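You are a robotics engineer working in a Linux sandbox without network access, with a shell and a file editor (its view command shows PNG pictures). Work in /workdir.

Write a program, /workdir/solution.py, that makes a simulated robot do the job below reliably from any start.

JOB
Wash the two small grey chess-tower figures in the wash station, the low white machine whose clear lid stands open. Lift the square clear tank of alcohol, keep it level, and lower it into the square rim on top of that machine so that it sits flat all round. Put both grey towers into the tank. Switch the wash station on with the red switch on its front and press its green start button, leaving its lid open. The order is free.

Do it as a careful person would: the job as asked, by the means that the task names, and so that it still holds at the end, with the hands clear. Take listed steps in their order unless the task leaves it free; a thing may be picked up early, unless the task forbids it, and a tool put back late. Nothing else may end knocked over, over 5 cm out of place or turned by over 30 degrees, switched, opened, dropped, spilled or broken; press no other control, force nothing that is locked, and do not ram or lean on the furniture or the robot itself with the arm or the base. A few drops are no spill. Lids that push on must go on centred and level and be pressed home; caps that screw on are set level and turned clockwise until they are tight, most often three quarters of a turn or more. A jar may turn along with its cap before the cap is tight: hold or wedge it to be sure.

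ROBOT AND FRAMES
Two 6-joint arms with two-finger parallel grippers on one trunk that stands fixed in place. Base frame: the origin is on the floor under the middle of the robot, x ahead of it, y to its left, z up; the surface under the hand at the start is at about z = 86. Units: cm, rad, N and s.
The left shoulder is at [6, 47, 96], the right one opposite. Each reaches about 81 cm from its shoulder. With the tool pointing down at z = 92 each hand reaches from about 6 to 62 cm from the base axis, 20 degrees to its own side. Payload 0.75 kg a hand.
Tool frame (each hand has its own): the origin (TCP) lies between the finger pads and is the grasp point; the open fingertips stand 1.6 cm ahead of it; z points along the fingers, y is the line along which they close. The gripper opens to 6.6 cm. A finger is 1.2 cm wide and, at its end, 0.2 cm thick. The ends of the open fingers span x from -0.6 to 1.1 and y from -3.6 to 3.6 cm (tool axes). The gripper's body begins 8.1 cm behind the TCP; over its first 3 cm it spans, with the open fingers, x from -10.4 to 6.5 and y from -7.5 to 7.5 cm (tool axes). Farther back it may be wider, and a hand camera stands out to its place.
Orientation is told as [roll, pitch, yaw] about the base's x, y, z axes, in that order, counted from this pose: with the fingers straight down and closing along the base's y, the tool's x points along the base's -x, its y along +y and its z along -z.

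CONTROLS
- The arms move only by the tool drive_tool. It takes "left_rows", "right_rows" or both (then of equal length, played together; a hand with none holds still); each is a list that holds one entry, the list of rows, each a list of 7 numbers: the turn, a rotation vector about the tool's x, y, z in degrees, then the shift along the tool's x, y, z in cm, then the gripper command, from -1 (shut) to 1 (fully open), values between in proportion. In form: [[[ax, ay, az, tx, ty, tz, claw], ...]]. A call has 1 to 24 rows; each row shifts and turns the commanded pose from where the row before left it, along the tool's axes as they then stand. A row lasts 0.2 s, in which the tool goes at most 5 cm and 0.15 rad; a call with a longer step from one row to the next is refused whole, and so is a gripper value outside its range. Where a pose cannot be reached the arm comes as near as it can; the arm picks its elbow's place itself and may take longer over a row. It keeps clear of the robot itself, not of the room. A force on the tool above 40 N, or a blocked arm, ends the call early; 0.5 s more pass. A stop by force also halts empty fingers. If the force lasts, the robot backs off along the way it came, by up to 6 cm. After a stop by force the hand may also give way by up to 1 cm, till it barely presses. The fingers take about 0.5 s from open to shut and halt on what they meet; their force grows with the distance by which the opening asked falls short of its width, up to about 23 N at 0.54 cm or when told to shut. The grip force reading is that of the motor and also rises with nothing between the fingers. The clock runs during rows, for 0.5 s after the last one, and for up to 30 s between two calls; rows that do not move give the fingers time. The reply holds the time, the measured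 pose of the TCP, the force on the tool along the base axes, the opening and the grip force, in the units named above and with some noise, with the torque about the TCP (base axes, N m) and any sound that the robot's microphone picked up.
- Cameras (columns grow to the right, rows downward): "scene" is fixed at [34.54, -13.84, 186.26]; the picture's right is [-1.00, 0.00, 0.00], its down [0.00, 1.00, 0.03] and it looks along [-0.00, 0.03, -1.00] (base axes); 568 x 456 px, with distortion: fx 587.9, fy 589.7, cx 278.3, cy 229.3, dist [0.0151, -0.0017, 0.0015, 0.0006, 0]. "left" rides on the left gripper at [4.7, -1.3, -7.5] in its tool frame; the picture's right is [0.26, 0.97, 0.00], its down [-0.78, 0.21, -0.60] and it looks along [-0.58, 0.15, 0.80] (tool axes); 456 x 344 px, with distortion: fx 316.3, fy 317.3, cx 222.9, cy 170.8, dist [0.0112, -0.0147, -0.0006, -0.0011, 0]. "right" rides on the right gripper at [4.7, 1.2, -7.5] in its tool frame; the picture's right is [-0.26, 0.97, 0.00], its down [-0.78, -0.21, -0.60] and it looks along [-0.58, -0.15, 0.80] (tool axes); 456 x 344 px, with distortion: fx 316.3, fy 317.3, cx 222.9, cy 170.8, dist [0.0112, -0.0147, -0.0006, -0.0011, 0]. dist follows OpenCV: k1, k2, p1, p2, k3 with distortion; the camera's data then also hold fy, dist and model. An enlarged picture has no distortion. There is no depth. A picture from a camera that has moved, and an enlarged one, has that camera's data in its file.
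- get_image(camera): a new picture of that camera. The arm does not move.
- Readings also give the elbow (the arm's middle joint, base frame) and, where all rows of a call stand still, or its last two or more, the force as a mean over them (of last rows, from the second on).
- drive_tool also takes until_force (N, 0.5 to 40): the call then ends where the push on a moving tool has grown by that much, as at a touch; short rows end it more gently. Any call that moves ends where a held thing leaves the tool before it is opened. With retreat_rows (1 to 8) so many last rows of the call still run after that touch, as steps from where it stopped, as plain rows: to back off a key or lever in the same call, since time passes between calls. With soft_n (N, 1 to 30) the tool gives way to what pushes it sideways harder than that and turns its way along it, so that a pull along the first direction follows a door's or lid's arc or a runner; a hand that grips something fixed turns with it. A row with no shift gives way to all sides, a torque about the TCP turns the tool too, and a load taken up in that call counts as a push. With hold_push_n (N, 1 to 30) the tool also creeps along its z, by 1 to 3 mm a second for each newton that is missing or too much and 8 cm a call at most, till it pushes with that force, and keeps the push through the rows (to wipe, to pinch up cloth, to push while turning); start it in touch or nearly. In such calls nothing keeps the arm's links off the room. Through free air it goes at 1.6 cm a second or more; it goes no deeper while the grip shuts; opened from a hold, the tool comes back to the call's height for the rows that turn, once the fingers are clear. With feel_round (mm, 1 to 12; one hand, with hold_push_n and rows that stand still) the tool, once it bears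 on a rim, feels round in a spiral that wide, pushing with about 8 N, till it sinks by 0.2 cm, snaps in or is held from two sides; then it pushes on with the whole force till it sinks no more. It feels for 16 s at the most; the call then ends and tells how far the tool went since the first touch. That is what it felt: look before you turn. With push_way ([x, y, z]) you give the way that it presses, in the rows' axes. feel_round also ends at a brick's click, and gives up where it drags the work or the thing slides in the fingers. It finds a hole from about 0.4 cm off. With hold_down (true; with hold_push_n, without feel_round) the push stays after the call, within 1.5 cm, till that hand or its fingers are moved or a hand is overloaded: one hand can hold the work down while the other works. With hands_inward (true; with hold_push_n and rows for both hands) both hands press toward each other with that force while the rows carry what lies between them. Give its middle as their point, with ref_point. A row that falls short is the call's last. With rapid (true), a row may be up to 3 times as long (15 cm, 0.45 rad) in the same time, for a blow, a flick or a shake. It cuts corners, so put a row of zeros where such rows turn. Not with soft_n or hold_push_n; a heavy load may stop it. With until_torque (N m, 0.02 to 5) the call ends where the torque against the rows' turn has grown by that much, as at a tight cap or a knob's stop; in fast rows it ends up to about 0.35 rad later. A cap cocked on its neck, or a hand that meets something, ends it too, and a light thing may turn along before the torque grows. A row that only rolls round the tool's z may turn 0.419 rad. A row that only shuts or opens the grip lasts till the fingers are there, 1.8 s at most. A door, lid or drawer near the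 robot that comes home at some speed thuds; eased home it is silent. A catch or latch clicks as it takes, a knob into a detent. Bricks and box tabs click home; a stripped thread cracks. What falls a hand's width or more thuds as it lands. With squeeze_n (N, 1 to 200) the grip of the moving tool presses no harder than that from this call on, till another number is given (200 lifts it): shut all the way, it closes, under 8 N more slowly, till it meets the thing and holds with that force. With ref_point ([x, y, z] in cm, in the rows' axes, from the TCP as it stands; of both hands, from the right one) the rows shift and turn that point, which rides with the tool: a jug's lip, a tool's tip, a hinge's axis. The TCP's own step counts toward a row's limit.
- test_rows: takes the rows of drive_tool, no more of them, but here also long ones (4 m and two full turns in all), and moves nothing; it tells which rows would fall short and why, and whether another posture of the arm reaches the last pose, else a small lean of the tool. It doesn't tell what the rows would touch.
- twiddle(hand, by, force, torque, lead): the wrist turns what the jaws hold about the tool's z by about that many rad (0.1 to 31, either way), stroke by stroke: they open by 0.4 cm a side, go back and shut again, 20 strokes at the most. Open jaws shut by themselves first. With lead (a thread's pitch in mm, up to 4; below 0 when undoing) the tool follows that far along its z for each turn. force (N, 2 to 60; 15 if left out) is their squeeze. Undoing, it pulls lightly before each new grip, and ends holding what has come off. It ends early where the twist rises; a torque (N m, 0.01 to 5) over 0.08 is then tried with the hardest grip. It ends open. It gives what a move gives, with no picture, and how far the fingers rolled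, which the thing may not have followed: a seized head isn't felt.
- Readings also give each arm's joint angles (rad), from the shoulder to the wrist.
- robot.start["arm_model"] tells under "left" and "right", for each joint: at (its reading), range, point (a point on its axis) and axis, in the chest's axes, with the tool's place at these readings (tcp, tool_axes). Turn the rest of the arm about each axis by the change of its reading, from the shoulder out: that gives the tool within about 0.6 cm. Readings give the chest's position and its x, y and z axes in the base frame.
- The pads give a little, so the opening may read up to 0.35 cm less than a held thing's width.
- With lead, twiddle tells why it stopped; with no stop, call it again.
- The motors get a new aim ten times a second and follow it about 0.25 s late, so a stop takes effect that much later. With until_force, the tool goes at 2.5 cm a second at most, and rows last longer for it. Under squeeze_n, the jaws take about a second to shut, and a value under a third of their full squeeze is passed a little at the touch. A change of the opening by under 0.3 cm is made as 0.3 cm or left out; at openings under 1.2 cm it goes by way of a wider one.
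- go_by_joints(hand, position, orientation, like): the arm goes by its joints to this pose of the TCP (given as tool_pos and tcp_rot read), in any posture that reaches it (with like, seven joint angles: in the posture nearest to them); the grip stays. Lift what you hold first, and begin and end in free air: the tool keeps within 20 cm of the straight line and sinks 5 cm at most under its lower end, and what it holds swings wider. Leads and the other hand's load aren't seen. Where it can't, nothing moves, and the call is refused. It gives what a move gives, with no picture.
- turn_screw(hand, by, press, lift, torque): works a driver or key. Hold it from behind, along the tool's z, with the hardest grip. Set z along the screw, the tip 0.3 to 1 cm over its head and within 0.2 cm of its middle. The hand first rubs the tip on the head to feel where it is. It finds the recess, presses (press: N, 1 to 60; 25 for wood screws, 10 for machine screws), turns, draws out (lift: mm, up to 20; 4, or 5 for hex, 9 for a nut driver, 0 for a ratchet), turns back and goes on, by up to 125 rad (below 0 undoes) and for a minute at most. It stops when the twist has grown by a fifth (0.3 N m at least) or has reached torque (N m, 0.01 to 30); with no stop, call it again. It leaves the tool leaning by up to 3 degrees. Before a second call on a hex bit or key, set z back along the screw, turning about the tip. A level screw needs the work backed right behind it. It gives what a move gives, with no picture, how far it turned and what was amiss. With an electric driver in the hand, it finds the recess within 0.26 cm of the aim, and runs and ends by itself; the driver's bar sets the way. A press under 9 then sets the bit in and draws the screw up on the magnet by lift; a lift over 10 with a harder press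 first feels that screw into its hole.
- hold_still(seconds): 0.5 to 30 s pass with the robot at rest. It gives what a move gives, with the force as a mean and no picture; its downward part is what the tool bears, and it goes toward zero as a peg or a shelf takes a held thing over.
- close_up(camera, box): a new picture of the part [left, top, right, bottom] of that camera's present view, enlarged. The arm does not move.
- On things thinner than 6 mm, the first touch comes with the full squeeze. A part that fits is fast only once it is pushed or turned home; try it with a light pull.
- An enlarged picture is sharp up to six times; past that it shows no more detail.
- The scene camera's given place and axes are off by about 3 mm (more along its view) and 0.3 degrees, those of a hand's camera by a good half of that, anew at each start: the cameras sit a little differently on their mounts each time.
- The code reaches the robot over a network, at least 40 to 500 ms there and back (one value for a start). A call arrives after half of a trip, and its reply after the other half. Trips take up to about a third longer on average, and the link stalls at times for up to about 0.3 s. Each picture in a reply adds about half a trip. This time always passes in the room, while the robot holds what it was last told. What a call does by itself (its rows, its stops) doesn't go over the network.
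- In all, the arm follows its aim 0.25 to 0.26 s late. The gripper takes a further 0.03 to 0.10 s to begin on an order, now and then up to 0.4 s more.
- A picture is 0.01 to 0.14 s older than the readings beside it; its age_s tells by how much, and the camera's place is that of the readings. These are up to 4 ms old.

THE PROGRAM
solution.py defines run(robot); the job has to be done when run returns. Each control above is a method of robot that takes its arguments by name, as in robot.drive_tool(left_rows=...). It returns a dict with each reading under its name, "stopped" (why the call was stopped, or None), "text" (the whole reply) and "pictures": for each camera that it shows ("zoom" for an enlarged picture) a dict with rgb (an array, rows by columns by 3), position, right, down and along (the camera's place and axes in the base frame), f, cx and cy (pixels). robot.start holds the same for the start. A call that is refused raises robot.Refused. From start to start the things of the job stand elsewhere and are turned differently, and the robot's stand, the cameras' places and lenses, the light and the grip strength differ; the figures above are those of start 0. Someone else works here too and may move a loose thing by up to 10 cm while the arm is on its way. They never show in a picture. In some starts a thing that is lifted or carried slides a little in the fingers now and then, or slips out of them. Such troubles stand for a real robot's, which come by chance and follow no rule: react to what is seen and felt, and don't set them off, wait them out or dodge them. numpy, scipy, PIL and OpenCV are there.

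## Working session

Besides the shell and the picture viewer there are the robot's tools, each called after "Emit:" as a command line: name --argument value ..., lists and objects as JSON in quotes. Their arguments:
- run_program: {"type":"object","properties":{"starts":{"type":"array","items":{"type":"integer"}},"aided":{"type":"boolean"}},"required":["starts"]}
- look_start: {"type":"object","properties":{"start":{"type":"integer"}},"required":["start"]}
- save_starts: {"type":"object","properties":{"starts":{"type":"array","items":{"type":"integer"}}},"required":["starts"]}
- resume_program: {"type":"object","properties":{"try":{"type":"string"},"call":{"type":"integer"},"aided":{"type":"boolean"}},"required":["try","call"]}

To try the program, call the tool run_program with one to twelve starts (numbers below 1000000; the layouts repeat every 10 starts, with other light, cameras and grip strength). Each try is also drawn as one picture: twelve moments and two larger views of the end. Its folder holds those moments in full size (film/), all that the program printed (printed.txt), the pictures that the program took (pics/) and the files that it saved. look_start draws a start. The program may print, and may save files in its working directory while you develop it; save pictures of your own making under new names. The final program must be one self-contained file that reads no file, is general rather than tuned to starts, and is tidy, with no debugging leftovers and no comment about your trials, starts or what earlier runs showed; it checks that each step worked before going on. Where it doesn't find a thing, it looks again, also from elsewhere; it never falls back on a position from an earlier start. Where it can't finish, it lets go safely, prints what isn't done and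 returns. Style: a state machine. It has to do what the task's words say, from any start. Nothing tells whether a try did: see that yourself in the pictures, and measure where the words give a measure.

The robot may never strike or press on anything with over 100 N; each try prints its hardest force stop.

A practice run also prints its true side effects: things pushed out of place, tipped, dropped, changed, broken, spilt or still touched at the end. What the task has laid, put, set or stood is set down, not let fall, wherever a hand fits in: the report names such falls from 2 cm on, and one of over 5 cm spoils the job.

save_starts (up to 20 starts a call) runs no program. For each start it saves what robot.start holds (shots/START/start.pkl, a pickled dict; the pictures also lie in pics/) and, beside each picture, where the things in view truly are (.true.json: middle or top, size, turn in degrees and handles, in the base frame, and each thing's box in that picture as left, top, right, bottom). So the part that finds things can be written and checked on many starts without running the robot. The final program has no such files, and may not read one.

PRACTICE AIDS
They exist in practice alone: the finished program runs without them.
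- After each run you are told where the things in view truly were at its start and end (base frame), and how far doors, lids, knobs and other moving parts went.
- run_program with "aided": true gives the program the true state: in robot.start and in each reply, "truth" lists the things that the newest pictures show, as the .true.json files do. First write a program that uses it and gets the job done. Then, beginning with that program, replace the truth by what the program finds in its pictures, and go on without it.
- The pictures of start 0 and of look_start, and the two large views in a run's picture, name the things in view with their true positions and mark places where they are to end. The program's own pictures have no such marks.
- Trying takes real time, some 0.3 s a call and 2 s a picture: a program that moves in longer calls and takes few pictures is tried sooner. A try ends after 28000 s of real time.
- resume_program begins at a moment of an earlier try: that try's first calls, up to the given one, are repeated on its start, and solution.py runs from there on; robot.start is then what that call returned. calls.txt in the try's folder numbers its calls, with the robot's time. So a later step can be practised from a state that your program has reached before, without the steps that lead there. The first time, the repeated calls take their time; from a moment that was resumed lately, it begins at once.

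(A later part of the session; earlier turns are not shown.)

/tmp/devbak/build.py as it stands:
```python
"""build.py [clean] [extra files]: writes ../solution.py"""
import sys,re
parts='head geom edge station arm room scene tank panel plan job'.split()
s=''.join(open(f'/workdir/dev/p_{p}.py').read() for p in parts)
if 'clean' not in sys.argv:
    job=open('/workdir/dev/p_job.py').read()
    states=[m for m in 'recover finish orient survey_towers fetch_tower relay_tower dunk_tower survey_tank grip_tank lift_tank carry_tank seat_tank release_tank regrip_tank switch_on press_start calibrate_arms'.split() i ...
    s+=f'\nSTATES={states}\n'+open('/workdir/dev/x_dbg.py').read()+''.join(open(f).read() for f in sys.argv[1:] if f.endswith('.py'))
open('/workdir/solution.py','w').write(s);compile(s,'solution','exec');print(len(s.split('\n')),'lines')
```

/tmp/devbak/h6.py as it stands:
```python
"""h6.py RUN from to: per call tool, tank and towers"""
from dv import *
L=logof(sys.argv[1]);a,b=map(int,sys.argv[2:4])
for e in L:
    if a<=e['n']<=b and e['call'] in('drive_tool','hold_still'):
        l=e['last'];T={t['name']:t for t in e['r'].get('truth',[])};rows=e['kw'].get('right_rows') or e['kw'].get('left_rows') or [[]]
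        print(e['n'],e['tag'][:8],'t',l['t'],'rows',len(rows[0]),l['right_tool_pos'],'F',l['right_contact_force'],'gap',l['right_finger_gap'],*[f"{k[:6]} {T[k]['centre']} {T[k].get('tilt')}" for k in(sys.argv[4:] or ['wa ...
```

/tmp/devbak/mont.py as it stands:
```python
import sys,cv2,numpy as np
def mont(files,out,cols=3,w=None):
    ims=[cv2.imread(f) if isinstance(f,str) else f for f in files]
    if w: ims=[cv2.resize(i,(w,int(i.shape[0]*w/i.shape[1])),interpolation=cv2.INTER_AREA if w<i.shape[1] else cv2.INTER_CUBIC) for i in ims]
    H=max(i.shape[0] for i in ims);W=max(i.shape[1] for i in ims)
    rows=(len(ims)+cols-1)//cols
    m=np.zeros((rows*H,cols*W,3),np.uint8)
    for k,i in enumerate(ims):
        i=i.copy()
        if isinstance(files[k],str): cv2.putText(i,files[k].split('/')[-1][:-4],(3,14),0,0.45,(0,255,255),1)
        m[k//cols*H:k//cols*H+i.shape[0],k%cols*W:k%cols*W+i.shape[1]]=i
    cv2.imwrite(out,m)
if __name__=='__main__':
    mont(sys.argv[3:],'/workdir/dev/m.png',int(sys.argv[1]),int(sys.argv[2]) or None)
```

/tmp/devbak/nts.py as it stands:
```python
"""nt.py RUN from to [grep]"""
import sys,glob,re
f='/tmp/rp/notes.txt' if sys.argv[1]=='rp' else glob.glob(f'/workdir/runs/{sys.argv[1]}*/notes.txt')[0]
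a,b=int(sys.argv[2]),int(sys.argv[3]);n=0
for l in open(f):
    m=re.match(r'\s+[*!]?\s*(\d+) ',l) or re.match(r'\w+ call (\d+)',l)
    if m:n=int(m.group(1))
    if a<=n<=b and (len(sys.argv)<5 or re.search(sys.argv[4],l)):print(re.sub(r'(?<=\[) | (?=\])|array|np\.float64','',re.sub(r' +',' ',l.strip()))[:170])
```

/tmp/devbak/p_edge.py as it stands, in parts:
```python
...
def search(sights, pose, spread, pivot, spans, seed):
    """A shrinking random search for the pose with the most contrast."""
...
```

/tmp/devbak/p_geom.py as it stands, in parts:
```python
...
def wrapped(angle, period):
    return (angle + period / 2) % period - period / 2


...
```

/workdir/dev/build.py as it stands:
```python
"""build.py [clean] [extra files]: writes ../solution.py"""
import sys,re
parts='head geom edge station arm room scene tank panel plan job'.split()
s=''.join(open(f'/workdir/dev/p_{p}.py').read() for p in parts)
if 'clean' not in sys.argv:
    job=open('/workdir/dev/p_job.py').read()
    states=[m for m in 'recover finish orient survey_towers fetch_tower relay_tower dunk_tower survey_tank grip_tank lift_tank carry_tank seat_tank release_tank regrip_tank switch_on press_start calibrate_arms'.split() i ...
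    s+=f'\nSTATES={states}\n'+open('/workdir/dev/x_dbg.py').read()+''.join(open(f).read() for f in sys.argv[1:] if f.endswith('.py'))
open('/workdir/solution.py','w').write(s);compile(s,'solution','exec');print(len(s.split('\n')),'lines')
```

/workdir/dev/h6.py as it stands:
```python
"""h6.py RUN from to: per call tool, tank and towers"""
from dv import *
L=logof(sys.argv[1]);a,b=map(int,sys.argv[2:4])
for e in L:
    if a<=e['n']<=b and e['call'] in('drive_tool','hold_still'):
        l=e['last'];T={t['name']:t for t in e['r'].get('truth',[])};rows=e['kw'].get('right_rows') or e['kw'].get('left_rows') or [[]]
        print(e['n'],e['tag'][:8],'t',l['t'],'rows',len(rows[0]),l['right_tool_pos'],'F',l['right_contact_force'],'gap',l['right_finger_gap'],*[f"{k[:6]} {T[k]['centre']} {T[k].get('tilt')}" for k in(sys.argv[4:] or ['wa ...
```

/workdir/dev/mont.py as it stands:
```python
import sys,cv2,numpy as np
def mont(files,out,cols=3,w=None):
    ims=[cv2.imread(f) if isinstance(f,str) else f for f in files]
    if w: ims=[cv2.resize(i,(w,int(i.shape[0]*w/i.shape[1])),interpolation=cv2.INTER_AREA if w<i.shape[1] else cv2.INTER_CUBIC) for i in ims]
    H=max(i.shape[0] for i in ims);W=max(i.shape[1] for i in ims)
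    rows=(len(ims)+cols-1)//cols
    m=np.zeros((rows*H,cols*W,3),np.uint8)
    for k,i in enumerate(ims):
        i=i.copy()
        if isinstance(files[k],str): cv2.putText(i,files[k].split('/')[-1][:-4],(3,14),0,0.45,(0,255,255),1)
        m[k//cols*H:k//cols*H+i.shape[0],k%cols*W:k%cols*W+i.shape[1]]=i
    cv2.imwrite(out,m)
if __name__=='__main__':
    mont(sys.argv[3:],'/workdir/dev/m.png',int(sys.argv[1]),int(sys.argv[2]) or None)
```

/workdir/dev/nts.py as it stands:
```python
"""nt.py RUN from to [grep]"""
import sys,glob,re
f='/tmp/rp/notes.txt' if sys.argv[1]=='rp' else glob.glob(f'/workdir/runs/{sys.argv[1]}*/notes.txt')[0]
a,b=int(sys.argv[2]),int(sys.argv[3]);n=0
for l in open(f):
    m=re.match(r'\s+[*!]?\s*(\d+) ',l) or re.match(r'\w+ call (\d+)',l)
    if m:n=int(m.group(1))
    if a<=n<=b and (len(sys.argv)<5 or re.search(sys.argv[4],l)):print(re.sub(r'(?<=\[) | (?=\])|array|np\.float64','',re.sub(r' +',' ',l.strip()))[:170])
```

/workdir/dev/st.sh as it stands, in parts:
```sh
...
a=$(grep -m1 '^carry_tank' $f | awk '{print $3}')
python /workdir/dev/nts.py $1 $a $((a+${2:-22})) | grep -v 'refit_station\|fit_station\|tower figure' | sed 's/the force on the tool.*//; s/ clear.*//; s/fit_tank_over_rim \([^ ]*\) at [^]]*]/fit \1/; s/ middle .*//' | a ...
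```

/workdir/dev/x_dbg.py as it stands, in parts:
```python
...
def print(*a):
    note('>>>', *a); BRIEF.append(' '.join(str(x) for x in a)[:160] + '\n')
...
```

```bash
cd /workdir/dev; python h6.py 035_start149 117 134; echo; python h6.py 035_start130 104 126; python nts.py 035_start149 116 116 grip; grep -h "grip \[" ../runs/035_start1{49,30}/notes.txt; python nts.py 035_start149 138 175 | grep -v 'refit_station\|fit_station\|tower figure' | sed 's/the force on the tool.*//; s/ clear.*//; s/fit_tank_over_rim \([^ ]*\) at [^]]*]/fit \1/; s/ middle .*//' | awk '/ fit /{c++; if(c>1)next} !/ fit /{c=0} {print}' | cut -c1-140
```

```text
117 carry_ta t 235.2 rows 24 [43.46, -17.48, 103.47] F [-16.8, -11.2, -17.4] gap 0.38 wash t [49.2, -21.4, 102.7] 5
118 carry_ta t 238.2 rows 12 [43.58, -14.4, 101.95] F [-17.7, -10.7, -16.6] gap 0.38 wash t [50.5, -14.8, 101.9] 5
121 seat_tan t 249.1 rows 10 [44.54, -11.87, 99.57] F [-16.0, -14.8, -13.1] gap 0.38 wash t [51.5, -12.7, 99.5] 5
124 seat_tan t 251.8 rows 2 [44.61, -11.5, 99.71] F [-17.1, -14.6, -17.0] gap 0.38 wash t [51.5, -12.5, 99.5] 4
125 seat_tan t 254.6 rows 10 [44.68, -11.37, 98.38] F [1.6, 1.6, -0.5] gap 0.38 wash t [51.7, -12.5, 98.3] 5
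126 seat_tan t 257.3 rows 10 [43.95, -12.17, 98.07] F [19.7, 16.3, -4.3] gap 0.38 wash t [51.0, -13.2, 98.0] 6
127 seat_tan t 260.9 rows 14 [44.31, -12.84, 97.87] F [-13.6, -16.1, 3.0] gap 0.29 wash t [51.0, -13.4, 97.6] 5
130 seat_tan t 267.6 rows 22 [44.08, -12.58, 98.08] F [4.8, 1.6, 2.5] gap 0.38 wash t [50.9, -13.3, 97.7] 5
131 seat_tan t 268.8 rows 0 [44.08, -12.59, 98.07] F [-0.2, -1.4, 0.7] gap 0.38 wash t [51.0, -13.3, 97.7] 5
132 seat_tan t 270.7 rows 6 [44.26, -12.74, 97.88] F [-12.5, -10.2, 1.4] gap 0.29 wash t [51.0, -13.3, 97.6] 5
133 seat_tan t 271.7 rows 1 [44.26, -12.74, 97.88] F [-12.2, -9.4, 0.2] gap 0.29 wash t [51.0, -13.3, 97.6] 5
134 release_ t 273.3 rows 3 [44.14, -12.76, 97.19] F [-13.5, -10.3, -4.2] gap 2.78 wash t [51.0, -13.3, 97.6] 5

104 lift_tan t 238.0 rows 10 [47.09, -22.75, 101.9] F [2.9, 2.3, -22.1] gap 0.42 wash t [46.9, -28.6, 98.1] 2
105 lift_tan t 240.3 rows 7 [47.1, -22.67, 104.6] F [3.3, 2.3, -21.1] gap 0.42 wash t [46.9, -28.5, 100.7] 2
106 carry_ta t 246.0 rows 24 [43.53, -12.38, 104.5] F [-16.1, -12.0, -16.8] gap 0.42 wash t [49.0, -15.4, 100.3] 2
107 carry_ta t 249.2 rows 12 [43.82, -8.9, 103.78] F [-18.6, -15.2, -18.2] gap 0.42 wash t [50.3, -8.9, 99.3] 2
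110 seat_tan t 253.3 rows 5 [44.75, -7.27, 104.06] F [-20.1, -16.5, -18.6] gap 0.47 wash t [51.2, -7.1, 99.1] 2
113 seat_tan t 256.7 rows 3 [45.22, -7.72, 103.07] F [26.0, 19.6, -4.3] gap 0.44 wash t [51.7, -7.4, 98.3] 3
114 seat_tan t 258.4 rows 5 [45.21, -7.67, 102.95] F [2.0, 2.0, 1.5] gap 0.42 wash t [51.7, -7.4, 98.2] 3
115 seat_tan t 259.6 rows 0 [45.2, -7.68, 102.94] F [0.7, 1.5, 0.1] gap 0.42 wash t [51.7, -7.4, 98.2] 3
116 seat_tan t 261.1 rows 3 [44.99, -7.94, 102.78] F [15.5, 9.2, 7.4] gap 0.39 wash t [51.6, -7.6, 98.2] 6
117 seat_tan t 263.9 rows 10 [44.03, -8.68, 102.3] F [21.5, 18.6, 2.9] gap 0.39 wash t [50.7, -8.1, 97.9] 6
118 seat_tan t 267.0 rows 11 [44.05, -8.47, 102.34] F [-10.9, -2.5, -6.6] gap 0.31 wash t [50.6, -8.1, 97.8] 6
121 seat_tan t 272.6 rows 22 [44.28, -8.53, 102.42] F [0.3, 1.6, -1.6] gap 0.34 wash t [50.7, -8.4, 97.5] 3
122 seat_tan t 273.9 rows 0 [44.29, -8.53, 102.41] F [1.4, 1.8, -0.2] gap 0.34 wash t [50.7, -8.4, 97.5] 3
123 seat_tan t 275.6 rows 4 [44.46, -8.35, 102.27] F [-9.1, -4.5, -1.7] gap 0.29 wash t [50.8, -8.3, 97.2] 2
124 seat_tan t 276.6 rows 1 [44.48, -8.33, 102.26] F [-10.0, -3.3, -0.3] gap 0.29 wash t [50.8, -8.3, 97.2] 1
125 release_ t 278.2 rows 3 [44.39, -8.59, 101.93] F [-10.3, -6.7, -1.7] gap 2.78 wash t [50.8, -8.2, 97.0] 0
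126 release_ t 280.6 rows 8 [44.25, -12.78, 107.86] F [-0.5, 1.2, -8.2] gap 2.78 wash t [50.8, -8.2, 97.0] 0
    grip [0.   6.35 6.5 ] [ 0.5   0.   -0.87] seat yaw 90.27559834873
    grip [0.   6.35 6.5 ] [ 0.5   0.   -0.87] seat yaw 90.31855898530554
* 138 wash tank ([51.0, -13.3, 97.6], 5, -92.0, None)
138 fit 0.98/88 moved [0.06 0.12 0.66] [4.2 -1.4 -1.5]
tank over seat [0.06 0.12 0.66] [4.2 -1.4 -1.5]
>>> release_tank: the tank sits on the rim's edge
recover call 139 t 280.4
140 l travel at [19.9 36.08 112.1] lag [-0.1 0.1 0.1] F [5.3, -6.5, 8.0] gap 6.61 slack 22
survey_tank call 140 t 285.4
regrip_tank call 140 t 285.4
141 l travel at [31.68 6.05 106.08] lag [0. 0.1 -0.7] F [-6.9, 13.7, -6.1] gap 6.61 slack 11
142 fit 0.98/88 moved [0.07 0.13 0.64] [4.4 -1.4 -1.6]
tank over seat [0.07 0.12 0.64] [4.4 -1.4 -1.6]
144 r travel at [44.54 -17.78 105.22] lag [-0.1 -0. -0.2] F [-14.5, -6.9, -5.0] gap 6.58 slack 11
145 r reach True at [44.78 -17.8 105.43] miss [-0.07 -0.02 0.14] lag [-0. 0. -0.3] F [-2.4, -0.9, -6.5] gap 6.58 slack 11
149 r reach True at [44.82 -13.36 98.76] miss [0.15 0.06 0.2] lag [-0.1 -0. -0.7] F [-1.1, -0.7, -8.5] gap 2.78 slack 12
150 r set_fingers at [44.77 -13.4 98.83] lag [-0.2 -0.1 -0.6] F [-7.1, -3.8, -5.0] gap 0.29 slack 12
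! 151 regrip_tank 306.1 stopped in row 18 (right hand): 
152 r push False at [44.8 -13.35 98.57] lag [-0. 0. -0.] F [-2.7, -0.3, -3.7] gap 0.35 slack 13
153 r push True at [44.79 -13.38 98.26] lag [-0. -0.1 0.3] F [-17.6, -12.9, -1.0] gap 0.29 slack 11
154 r push True at [44.79 -13.37 98.25] lag [-0. -0.1 0.3] F [-17.6, -11.6, -0.3] gap 0.29 slack 11
release_tank call 154 t 310.0
155 r set_fingers at [44.83 -13.28 98.] lag [0. -0.1 0.] F [-15.4, -8.7, -3.2] gap 2.78 slack 11
156 r push True at [44.83 -17.14 104.58] lag [0. 0. -0.4] F [-1.9, -0.3, -7.6] gap 2.78 slack 10
157 r push True at [45.05 -20.3 109.68] lag [0.1 -0.1 -0.4] F [-1.7, -0.3, -8.3] gap 2.78 slack 8
158 r travel at [19.63 -36.18 112.13] lag [-0.2 -0.1 0.3] F [6.9, 4.1, 7.0] gap 6.58 slack 22
* 159 wash tank ([50.9, -13.2, 97.0], 0, -90.0, None)
159 fit 0.94/85 moved [-0.15 -0.09 0.04] [0.8 0.1 0.4]
tank over seat [-0.15 -0.09 0.04] [0.8 0.1 0.4]
161 l travel at [19.87 36.19 112.17] lag [-0.1 0.2 0.2] F [4.4, -5.4, 7.6] gap 6.61 slack 22
switch_on call 161 t 324.1
162 r travel at [27.96 -13.55 99.32] lag [-0.1 -0. 0.1] F [-0.4, -1.7, 3.6] gap 6.58 slack 22
163 fit_panel 0.99/148 at [50.87 -12.53 92.57] moved [-0.54 0.56 0.57] [0.7 -2.4 1.1]
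drift right [0.62 -1.67 -0.77] [0.3 6.2 -2.4]
slid -0.049999999999988276
text
164 r travel at [33.59 -5.9 94.72] lag [0. -0. 0.1] F [-4.1, -16.1, -1.8] gap 6.58 slack 14
164 r reach True at [33.59 -5.9 94.72] miss [-0.18 0.18 -0.] lag [0. -0. 0.1] F [-4.1, -16.1, -1.8] gap 6.58 slack 14
165 fit_panel 1.00/79 at [51.41 -13.05 92.33] moved [-0. 0.03 0.33] [0.1 -1.5 -0.2]
169 r reach True at [38.74 -5.51 90.02] miss [0.02 -0.11 -0.02] lag [0.1 -0. -0.3] F [1.5, 3.1, -4.8] gap 6.58 slack 14
170 r reach True at [38.69 -6.67 89.98] miss [0.07 -0.15 0.01] lag [0. 0.2 -0.3] F [6.4, 17.4, -4.2] gap 6.58 slack 15
171 r reach True at [38.77 -7.55 90.08] miss [-0.01 0.13 -0.09] lag [-0. 0. -0.3] F [5.9, 17.0, -2.9] gap 6.58 slack 15
172 r reach True at [38.74 -7.9 90.07] miss [0.02 -0.11 -0.07] lag [-0. 0.2 -0.2] F [6.4, 18.6, -3.5] gap 6.58 slack 16
173 r reach True at [38.76 -8.58 90.05] miss [-0. -0.04 -0.06] lag [-0. 0.2 -0.2] F [6.0, 17.0, -3.6] gap 6.58 slack 16
174 r reach True at [38.76 -9.01 90.06] miss [-0. -0.21 -0.07] lag [-0. 0.4 -0.1] F [6.3, 16.4, -5.1] gap 6.61 slack 17
175 r reach True at [38.84 -8.48 90.26] miss [-0.09 0.46 -0.27] lag [0.1 -0.1 0.2] F [-4.9, -14.7, 0.1] gap 6.58 slack 16
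```

```bash
cd /workdir/dev; cat > o4.py <<'E'
"""how the first seating went in the logged runs"""
from dv import *
import re
for f in sorted(glob.glob('/workdir/runs/0*/notes.txt')):
    run=f.split('/')[3]
    if run[:3]<'018' or run[:3] in('029','030','032','033','034'):continue
    t=open(f).read()
    if 'seat_tank call' not in t: continue
    t=t[t.index('seat_tank call'):];t=t.split('switch_on call')[0]
    seq=[];tr=None
    for l in t.split('\n'):
        m=re.search(r'wash tank \(\[(.*?)\], (\d+), (.*?),',l)
        if m: tr=(float(m[1].split(',')[2])-97,int(m[2]),wrapped(float(m[3]),90))
        m=re.search(r'tank over seat \[(.*?)\] \[(.*?)\]',l)
        if m and tr:
            p=np.array(m[1].split(),float);r=np.array(m[2].split(),float);seq.append('(%.1f t%d y%d|%.0f)'%(*tr,r[2]))
        if l.startswith('   !'): seq.append('STOP')
        if l.startswith('>>>'): seq.append('TROUBLE')
    print(run[:3],run[9:],' '.join(seq)[:190])
E
python o4.py
```

```text
018 2 (3.9 t7 y2|1) (2.7 t4 y1|1) (0.2 t1 y0|0) (0.0 t0 y0|-0)
018 4 (4.8 t4 y-1|-0) (2.4 t5 y-1|0) (0.0 t0 y0|1) (0.0 t0 y0|1)
018 5 (4.9 t5 y0|1) (2.2 t4 y-1|0) (0.0 t0 y0|2) (0.0 t0 y0|1)
018 7 (3.4 t5 y0|1) (2.5 t4 y-1|1) (0.0 t0 y0|1) (0.0 t0 y0|-0)
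018 8 (4.7 t5 y-1|-1) (2.4 t4 y0|1) (0.1 t1 y0|-0) (0.0 t0 y0|0)
018 9 (5.1 t6 y0|0) (2.6 t4 y-1|0) (0.0 t0 y0|0) (0.0 t0 y0|-0)
019 13 (4.7 t5 y-1|-1) (2.4 t5 y0|1) (0.0 t0 y0|1) (0.0 t0 y0|1)
019 14 (4.7 t3 y-1|-0) (2.6 t3 y-1|1) (0.0 t0 y0|1) (0.0 t0 y0|1)
019 16 (5.3 t5 y0|0) (2.6 t4 y0|0) (0.2 t2 y0|-0) (0.0 t0 y0|-0)
019 18 (4.5 t5 y-1|-1) (2.4 t4 y0|0) (0.0 t0 y0|0) (0.0 t0 y0|0)
019 20 (4.0 t3 y0|0) (2.3 t4 y0|1) (0.2 t1 y0|0) (0.0 t0 y0|0)
019 21 (4.6 t3 y0|-0) (2.6 t3 y0|1) (0.3 t2 y0|0) STOP (0.6 t5 y0|1) (0.6 t0 y-1|1) STOP (0.0 t0 y1|2) (0.0 t0 y1|1)
019 25 (5.0 t6 y0|-0) (2.6 t2 y0|1) (0.2 t2 y0|1) (0.0 t0 y0|0)
019 27 (4.9 t4 y-1|-1) (2.4 t4 y0|0) STOP (0.1 t0 y0|0) (0.0 t0 y0|0)
020 13 (4.2 t5 y-1|-1) (2.4 t5 y0|-0) (1.2 t5 y1|1) STOP TROUBLE (1.2 t0 y0|2) STOP (1.2 t0 y-3|-3) TROUBLE (1.2 t0 y-3|-0) STOP TROUBLE (1.2 t0 y-2|-2) STOP TROUBLE TROUBLE TROUBLE
020 14 (4.1 t5 y1|0) (2.7 t2 y1|-0) (0.7 t5 y1|1) (0.6 t6 y1|2) TROUBLE (0.6 t6 y1|2) (1.3 t1 y2|2) STOP (1.2 t2 y2|2) (0.4 t3 y0|1) (0.0 t0 y0|1)
020 20 (4.8 t4 y-1|-1) (2.4 t3 y0|0) (0.6 t5 y2|2) STOP (0.0 t0 y0|0)
020 27 (4.1 t5 y1|1) (2.1 t5 y1|1) (0.1 t1 y0|0) (0.0 t0 y0|0)
021 13 (1.9 t4 y-1|-1) (2.3 t5 y0|0) (0.6 t5 y0|0) (1.0 t7 y0|0) (3.0 t6 y-1|2) (0.0 t0 y0|1) (0.0 t0 y0|1)
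021 14 (4.0 t4 y2|2) (2.5 t3 y1|0) (0.6 t6 y-1|-0) (0.6 t6 y-1|-0) TROUBLE (0.6 t6 y-1|-0) (1.0 t2 y0|0) STOP (0.8 t3 y0|0) STOP (0.0 t0 y0|1) (0.0 t0 y0|1)
021 20 (4.0 t3 y-1|-0) (2.5 t3 y0|0) STOP (1.2 t8 y1|1) STOP (0.6 t6 y0|0) TROUBLE (0.6 t6 y0|0) (0.8 t5 y-1|-0) STOP (1.6 t4 y-2|-1) (0.3 t3 y0|-0) STOP (0.0 t0 y0|0)
022 16 (4.4 t3 y0|-0) (2.1 t3 y0|0) (0.3 t2 y0|-1) (0.0 t0 y0|-0)
022 18 (6.7 t4 y-1|6) (1.1 t7 y-7|-0) (1.5 t10 y-10|-4) (2.5 t12 y-10|-8) (2.2 t8 y0|2) STOP (0.6 t5 y-2|-1) (0.6 t5 y-2|-1) TROUBLE (0.6 t5 y-2|-1) STOP (0.0 t0 y-1|0)
022 25 (6.7 t5 y0|7) (1.1 t8 y-8|-3) (1.1 t7 y-2|-1) (1.4 t9 y-2|-0) STOP (1.4 t8 y-3|1) (0.1 t1 y-2|1) (0.0 t0 y-2|1)
022 9 (4.1 t5 y0|2) (2.6 t3 y-3|-1) STOP (0.6 t5 y0|0) STOP (0.6 t5 y0|-0) TROUBLE (0.6 t5 y0|-0) STOP (0.0 t0 y0|0)
023 25 (2.5 t5 y0|-0) (2.6 t4 y0|0) (0.1 t1 y0|0) (0.0 t0 y0|0)
023 3 (2.0 t4 y0|1) (2.2 t4 y-1|0) (0.4 t3 y0|1) (0.0 t0 y0|1)
023 9 (2.2 t5 y-1|1) (2.5 t3 y-1|1) (0.1 t1 y0|0) (0.0 t0 y0|-0)
024 21 (3.9 t4 y1|1) (2.8 t2 y0|1) TROUBLE TROUBLE STOP (3.8 t4 y2|2) (2.8 t3 y0|1) (0.5 t5 y-1|0) (0.0 t0 y0|0)
024 4 TROUBLE TROUBLE STOP (5.2 t4 y-1|-1) (2.6 t5 y0|-0) (0.5 t4 y0|-0) STOP (0.0 t0 y0|1)
025 30 (4.5 t3 y-1|-0) (2.7 t5 y0|-0) (0.2 t1 y0|1) (0.0 t0 y0|0)
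025 31 (3.8 t4 y-1|-1) (2.3 t4 y0|-0) (0.2 t1 y0|0) (0.0 t0 y0|0)
025 32 (5.0 t5 y-1|-0) (2.6 t5 y-1|1) (0.0 t0 y0|0) (0.0 t0 y0|-0)
025 33 (4.5 t5 y-1|1) (2.6 t6 y-2|-0) (0.0 t0 y0|1) (0.0 t0 y0|1)
025 34 (4.9 t4 y-1|-1) (2.7 t5 y0|1) (0.0 t0 y0|1) (0.0 t0 y0|1)
025 36 (5.3 t4 y0|0) (2.8 t2 y-1|1) STOP (0.7 t6 y0|1) STOP (0.0 t0 y0|0)
025 37 (4.8 t5 y0|1) (2.5 t4 y-1|0) (0.0 t0 y0|0) (0.0 t0 y0|-0)
025 38 (4.0 t5 y1|1) (2.0 t4 y1|1) (0.0 t0 y0|1) (0.0 t0 y0|0)
025 39 (4.2 t6 y-14|-1) (2.1 t5 y-13|0) (0.1 t1 y-13|1) (0.0 t0 y-13|0)
031 31 (4.6 t4 y-1|1) (3.1 t7 y-1|-0) (0.1 t0 y0|0) (0.0 t0 y0|0)
031 35 (3.8 t4 y0|0) (2.5 t3 y0|1) (0.2 t2 y-1|0) (0.0 t0 y-1|-0)
031 38 TROUBLE (4.6 t4 y-1|1) (2.8 t3 y-2|1) (0.1 t0 y0|-0) (0.0 t0 y0|0)
031 39 (5.0 t5 y0|-1) (2.1 t5 y0|-0) (0.0 t0 y0|1) (0.0 t0 y0|1)
035 101 (4.5 t3 y-1|1) (2.8 t5 y-1|0) (0.0 t0 y0|1) (0.0 t0 y0|0)
035 106 (4.1 t5 y2|2) (2.5 t4 y0|1) (0.3 t2 y-1|0) (0.0 t0 y0|-0)
035 123 (4.8 t5 y-1|-1) (2.7 t5 y-1|-1) (0.0 t0 y0|0) (0.0 t0 y0|0)
035 130 (2.3 t2 y0|-0) (2.1 t2 y0|-1) STOP (0.8 t6 y2|2) STOP (0.0 t0 y0|0)
035 148 (4.7 t5 y-1|-1) (2.6 t3 y0|1) (0.0 t0 y0|0) (0.0 t0 y0|0)
035 149 (4.9 t5 y0|3) (2.5 t5 y-3|1) (0.6 t5 y-2|-1) STOP (0.6 t5 y-2|-2) TROUBLE (0.6 t5 y-2|-2) STOP (0.0 t0 y0|0)
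```

```bash
cd /workdir/dev; python build.py
```

```text
1953 lines
```

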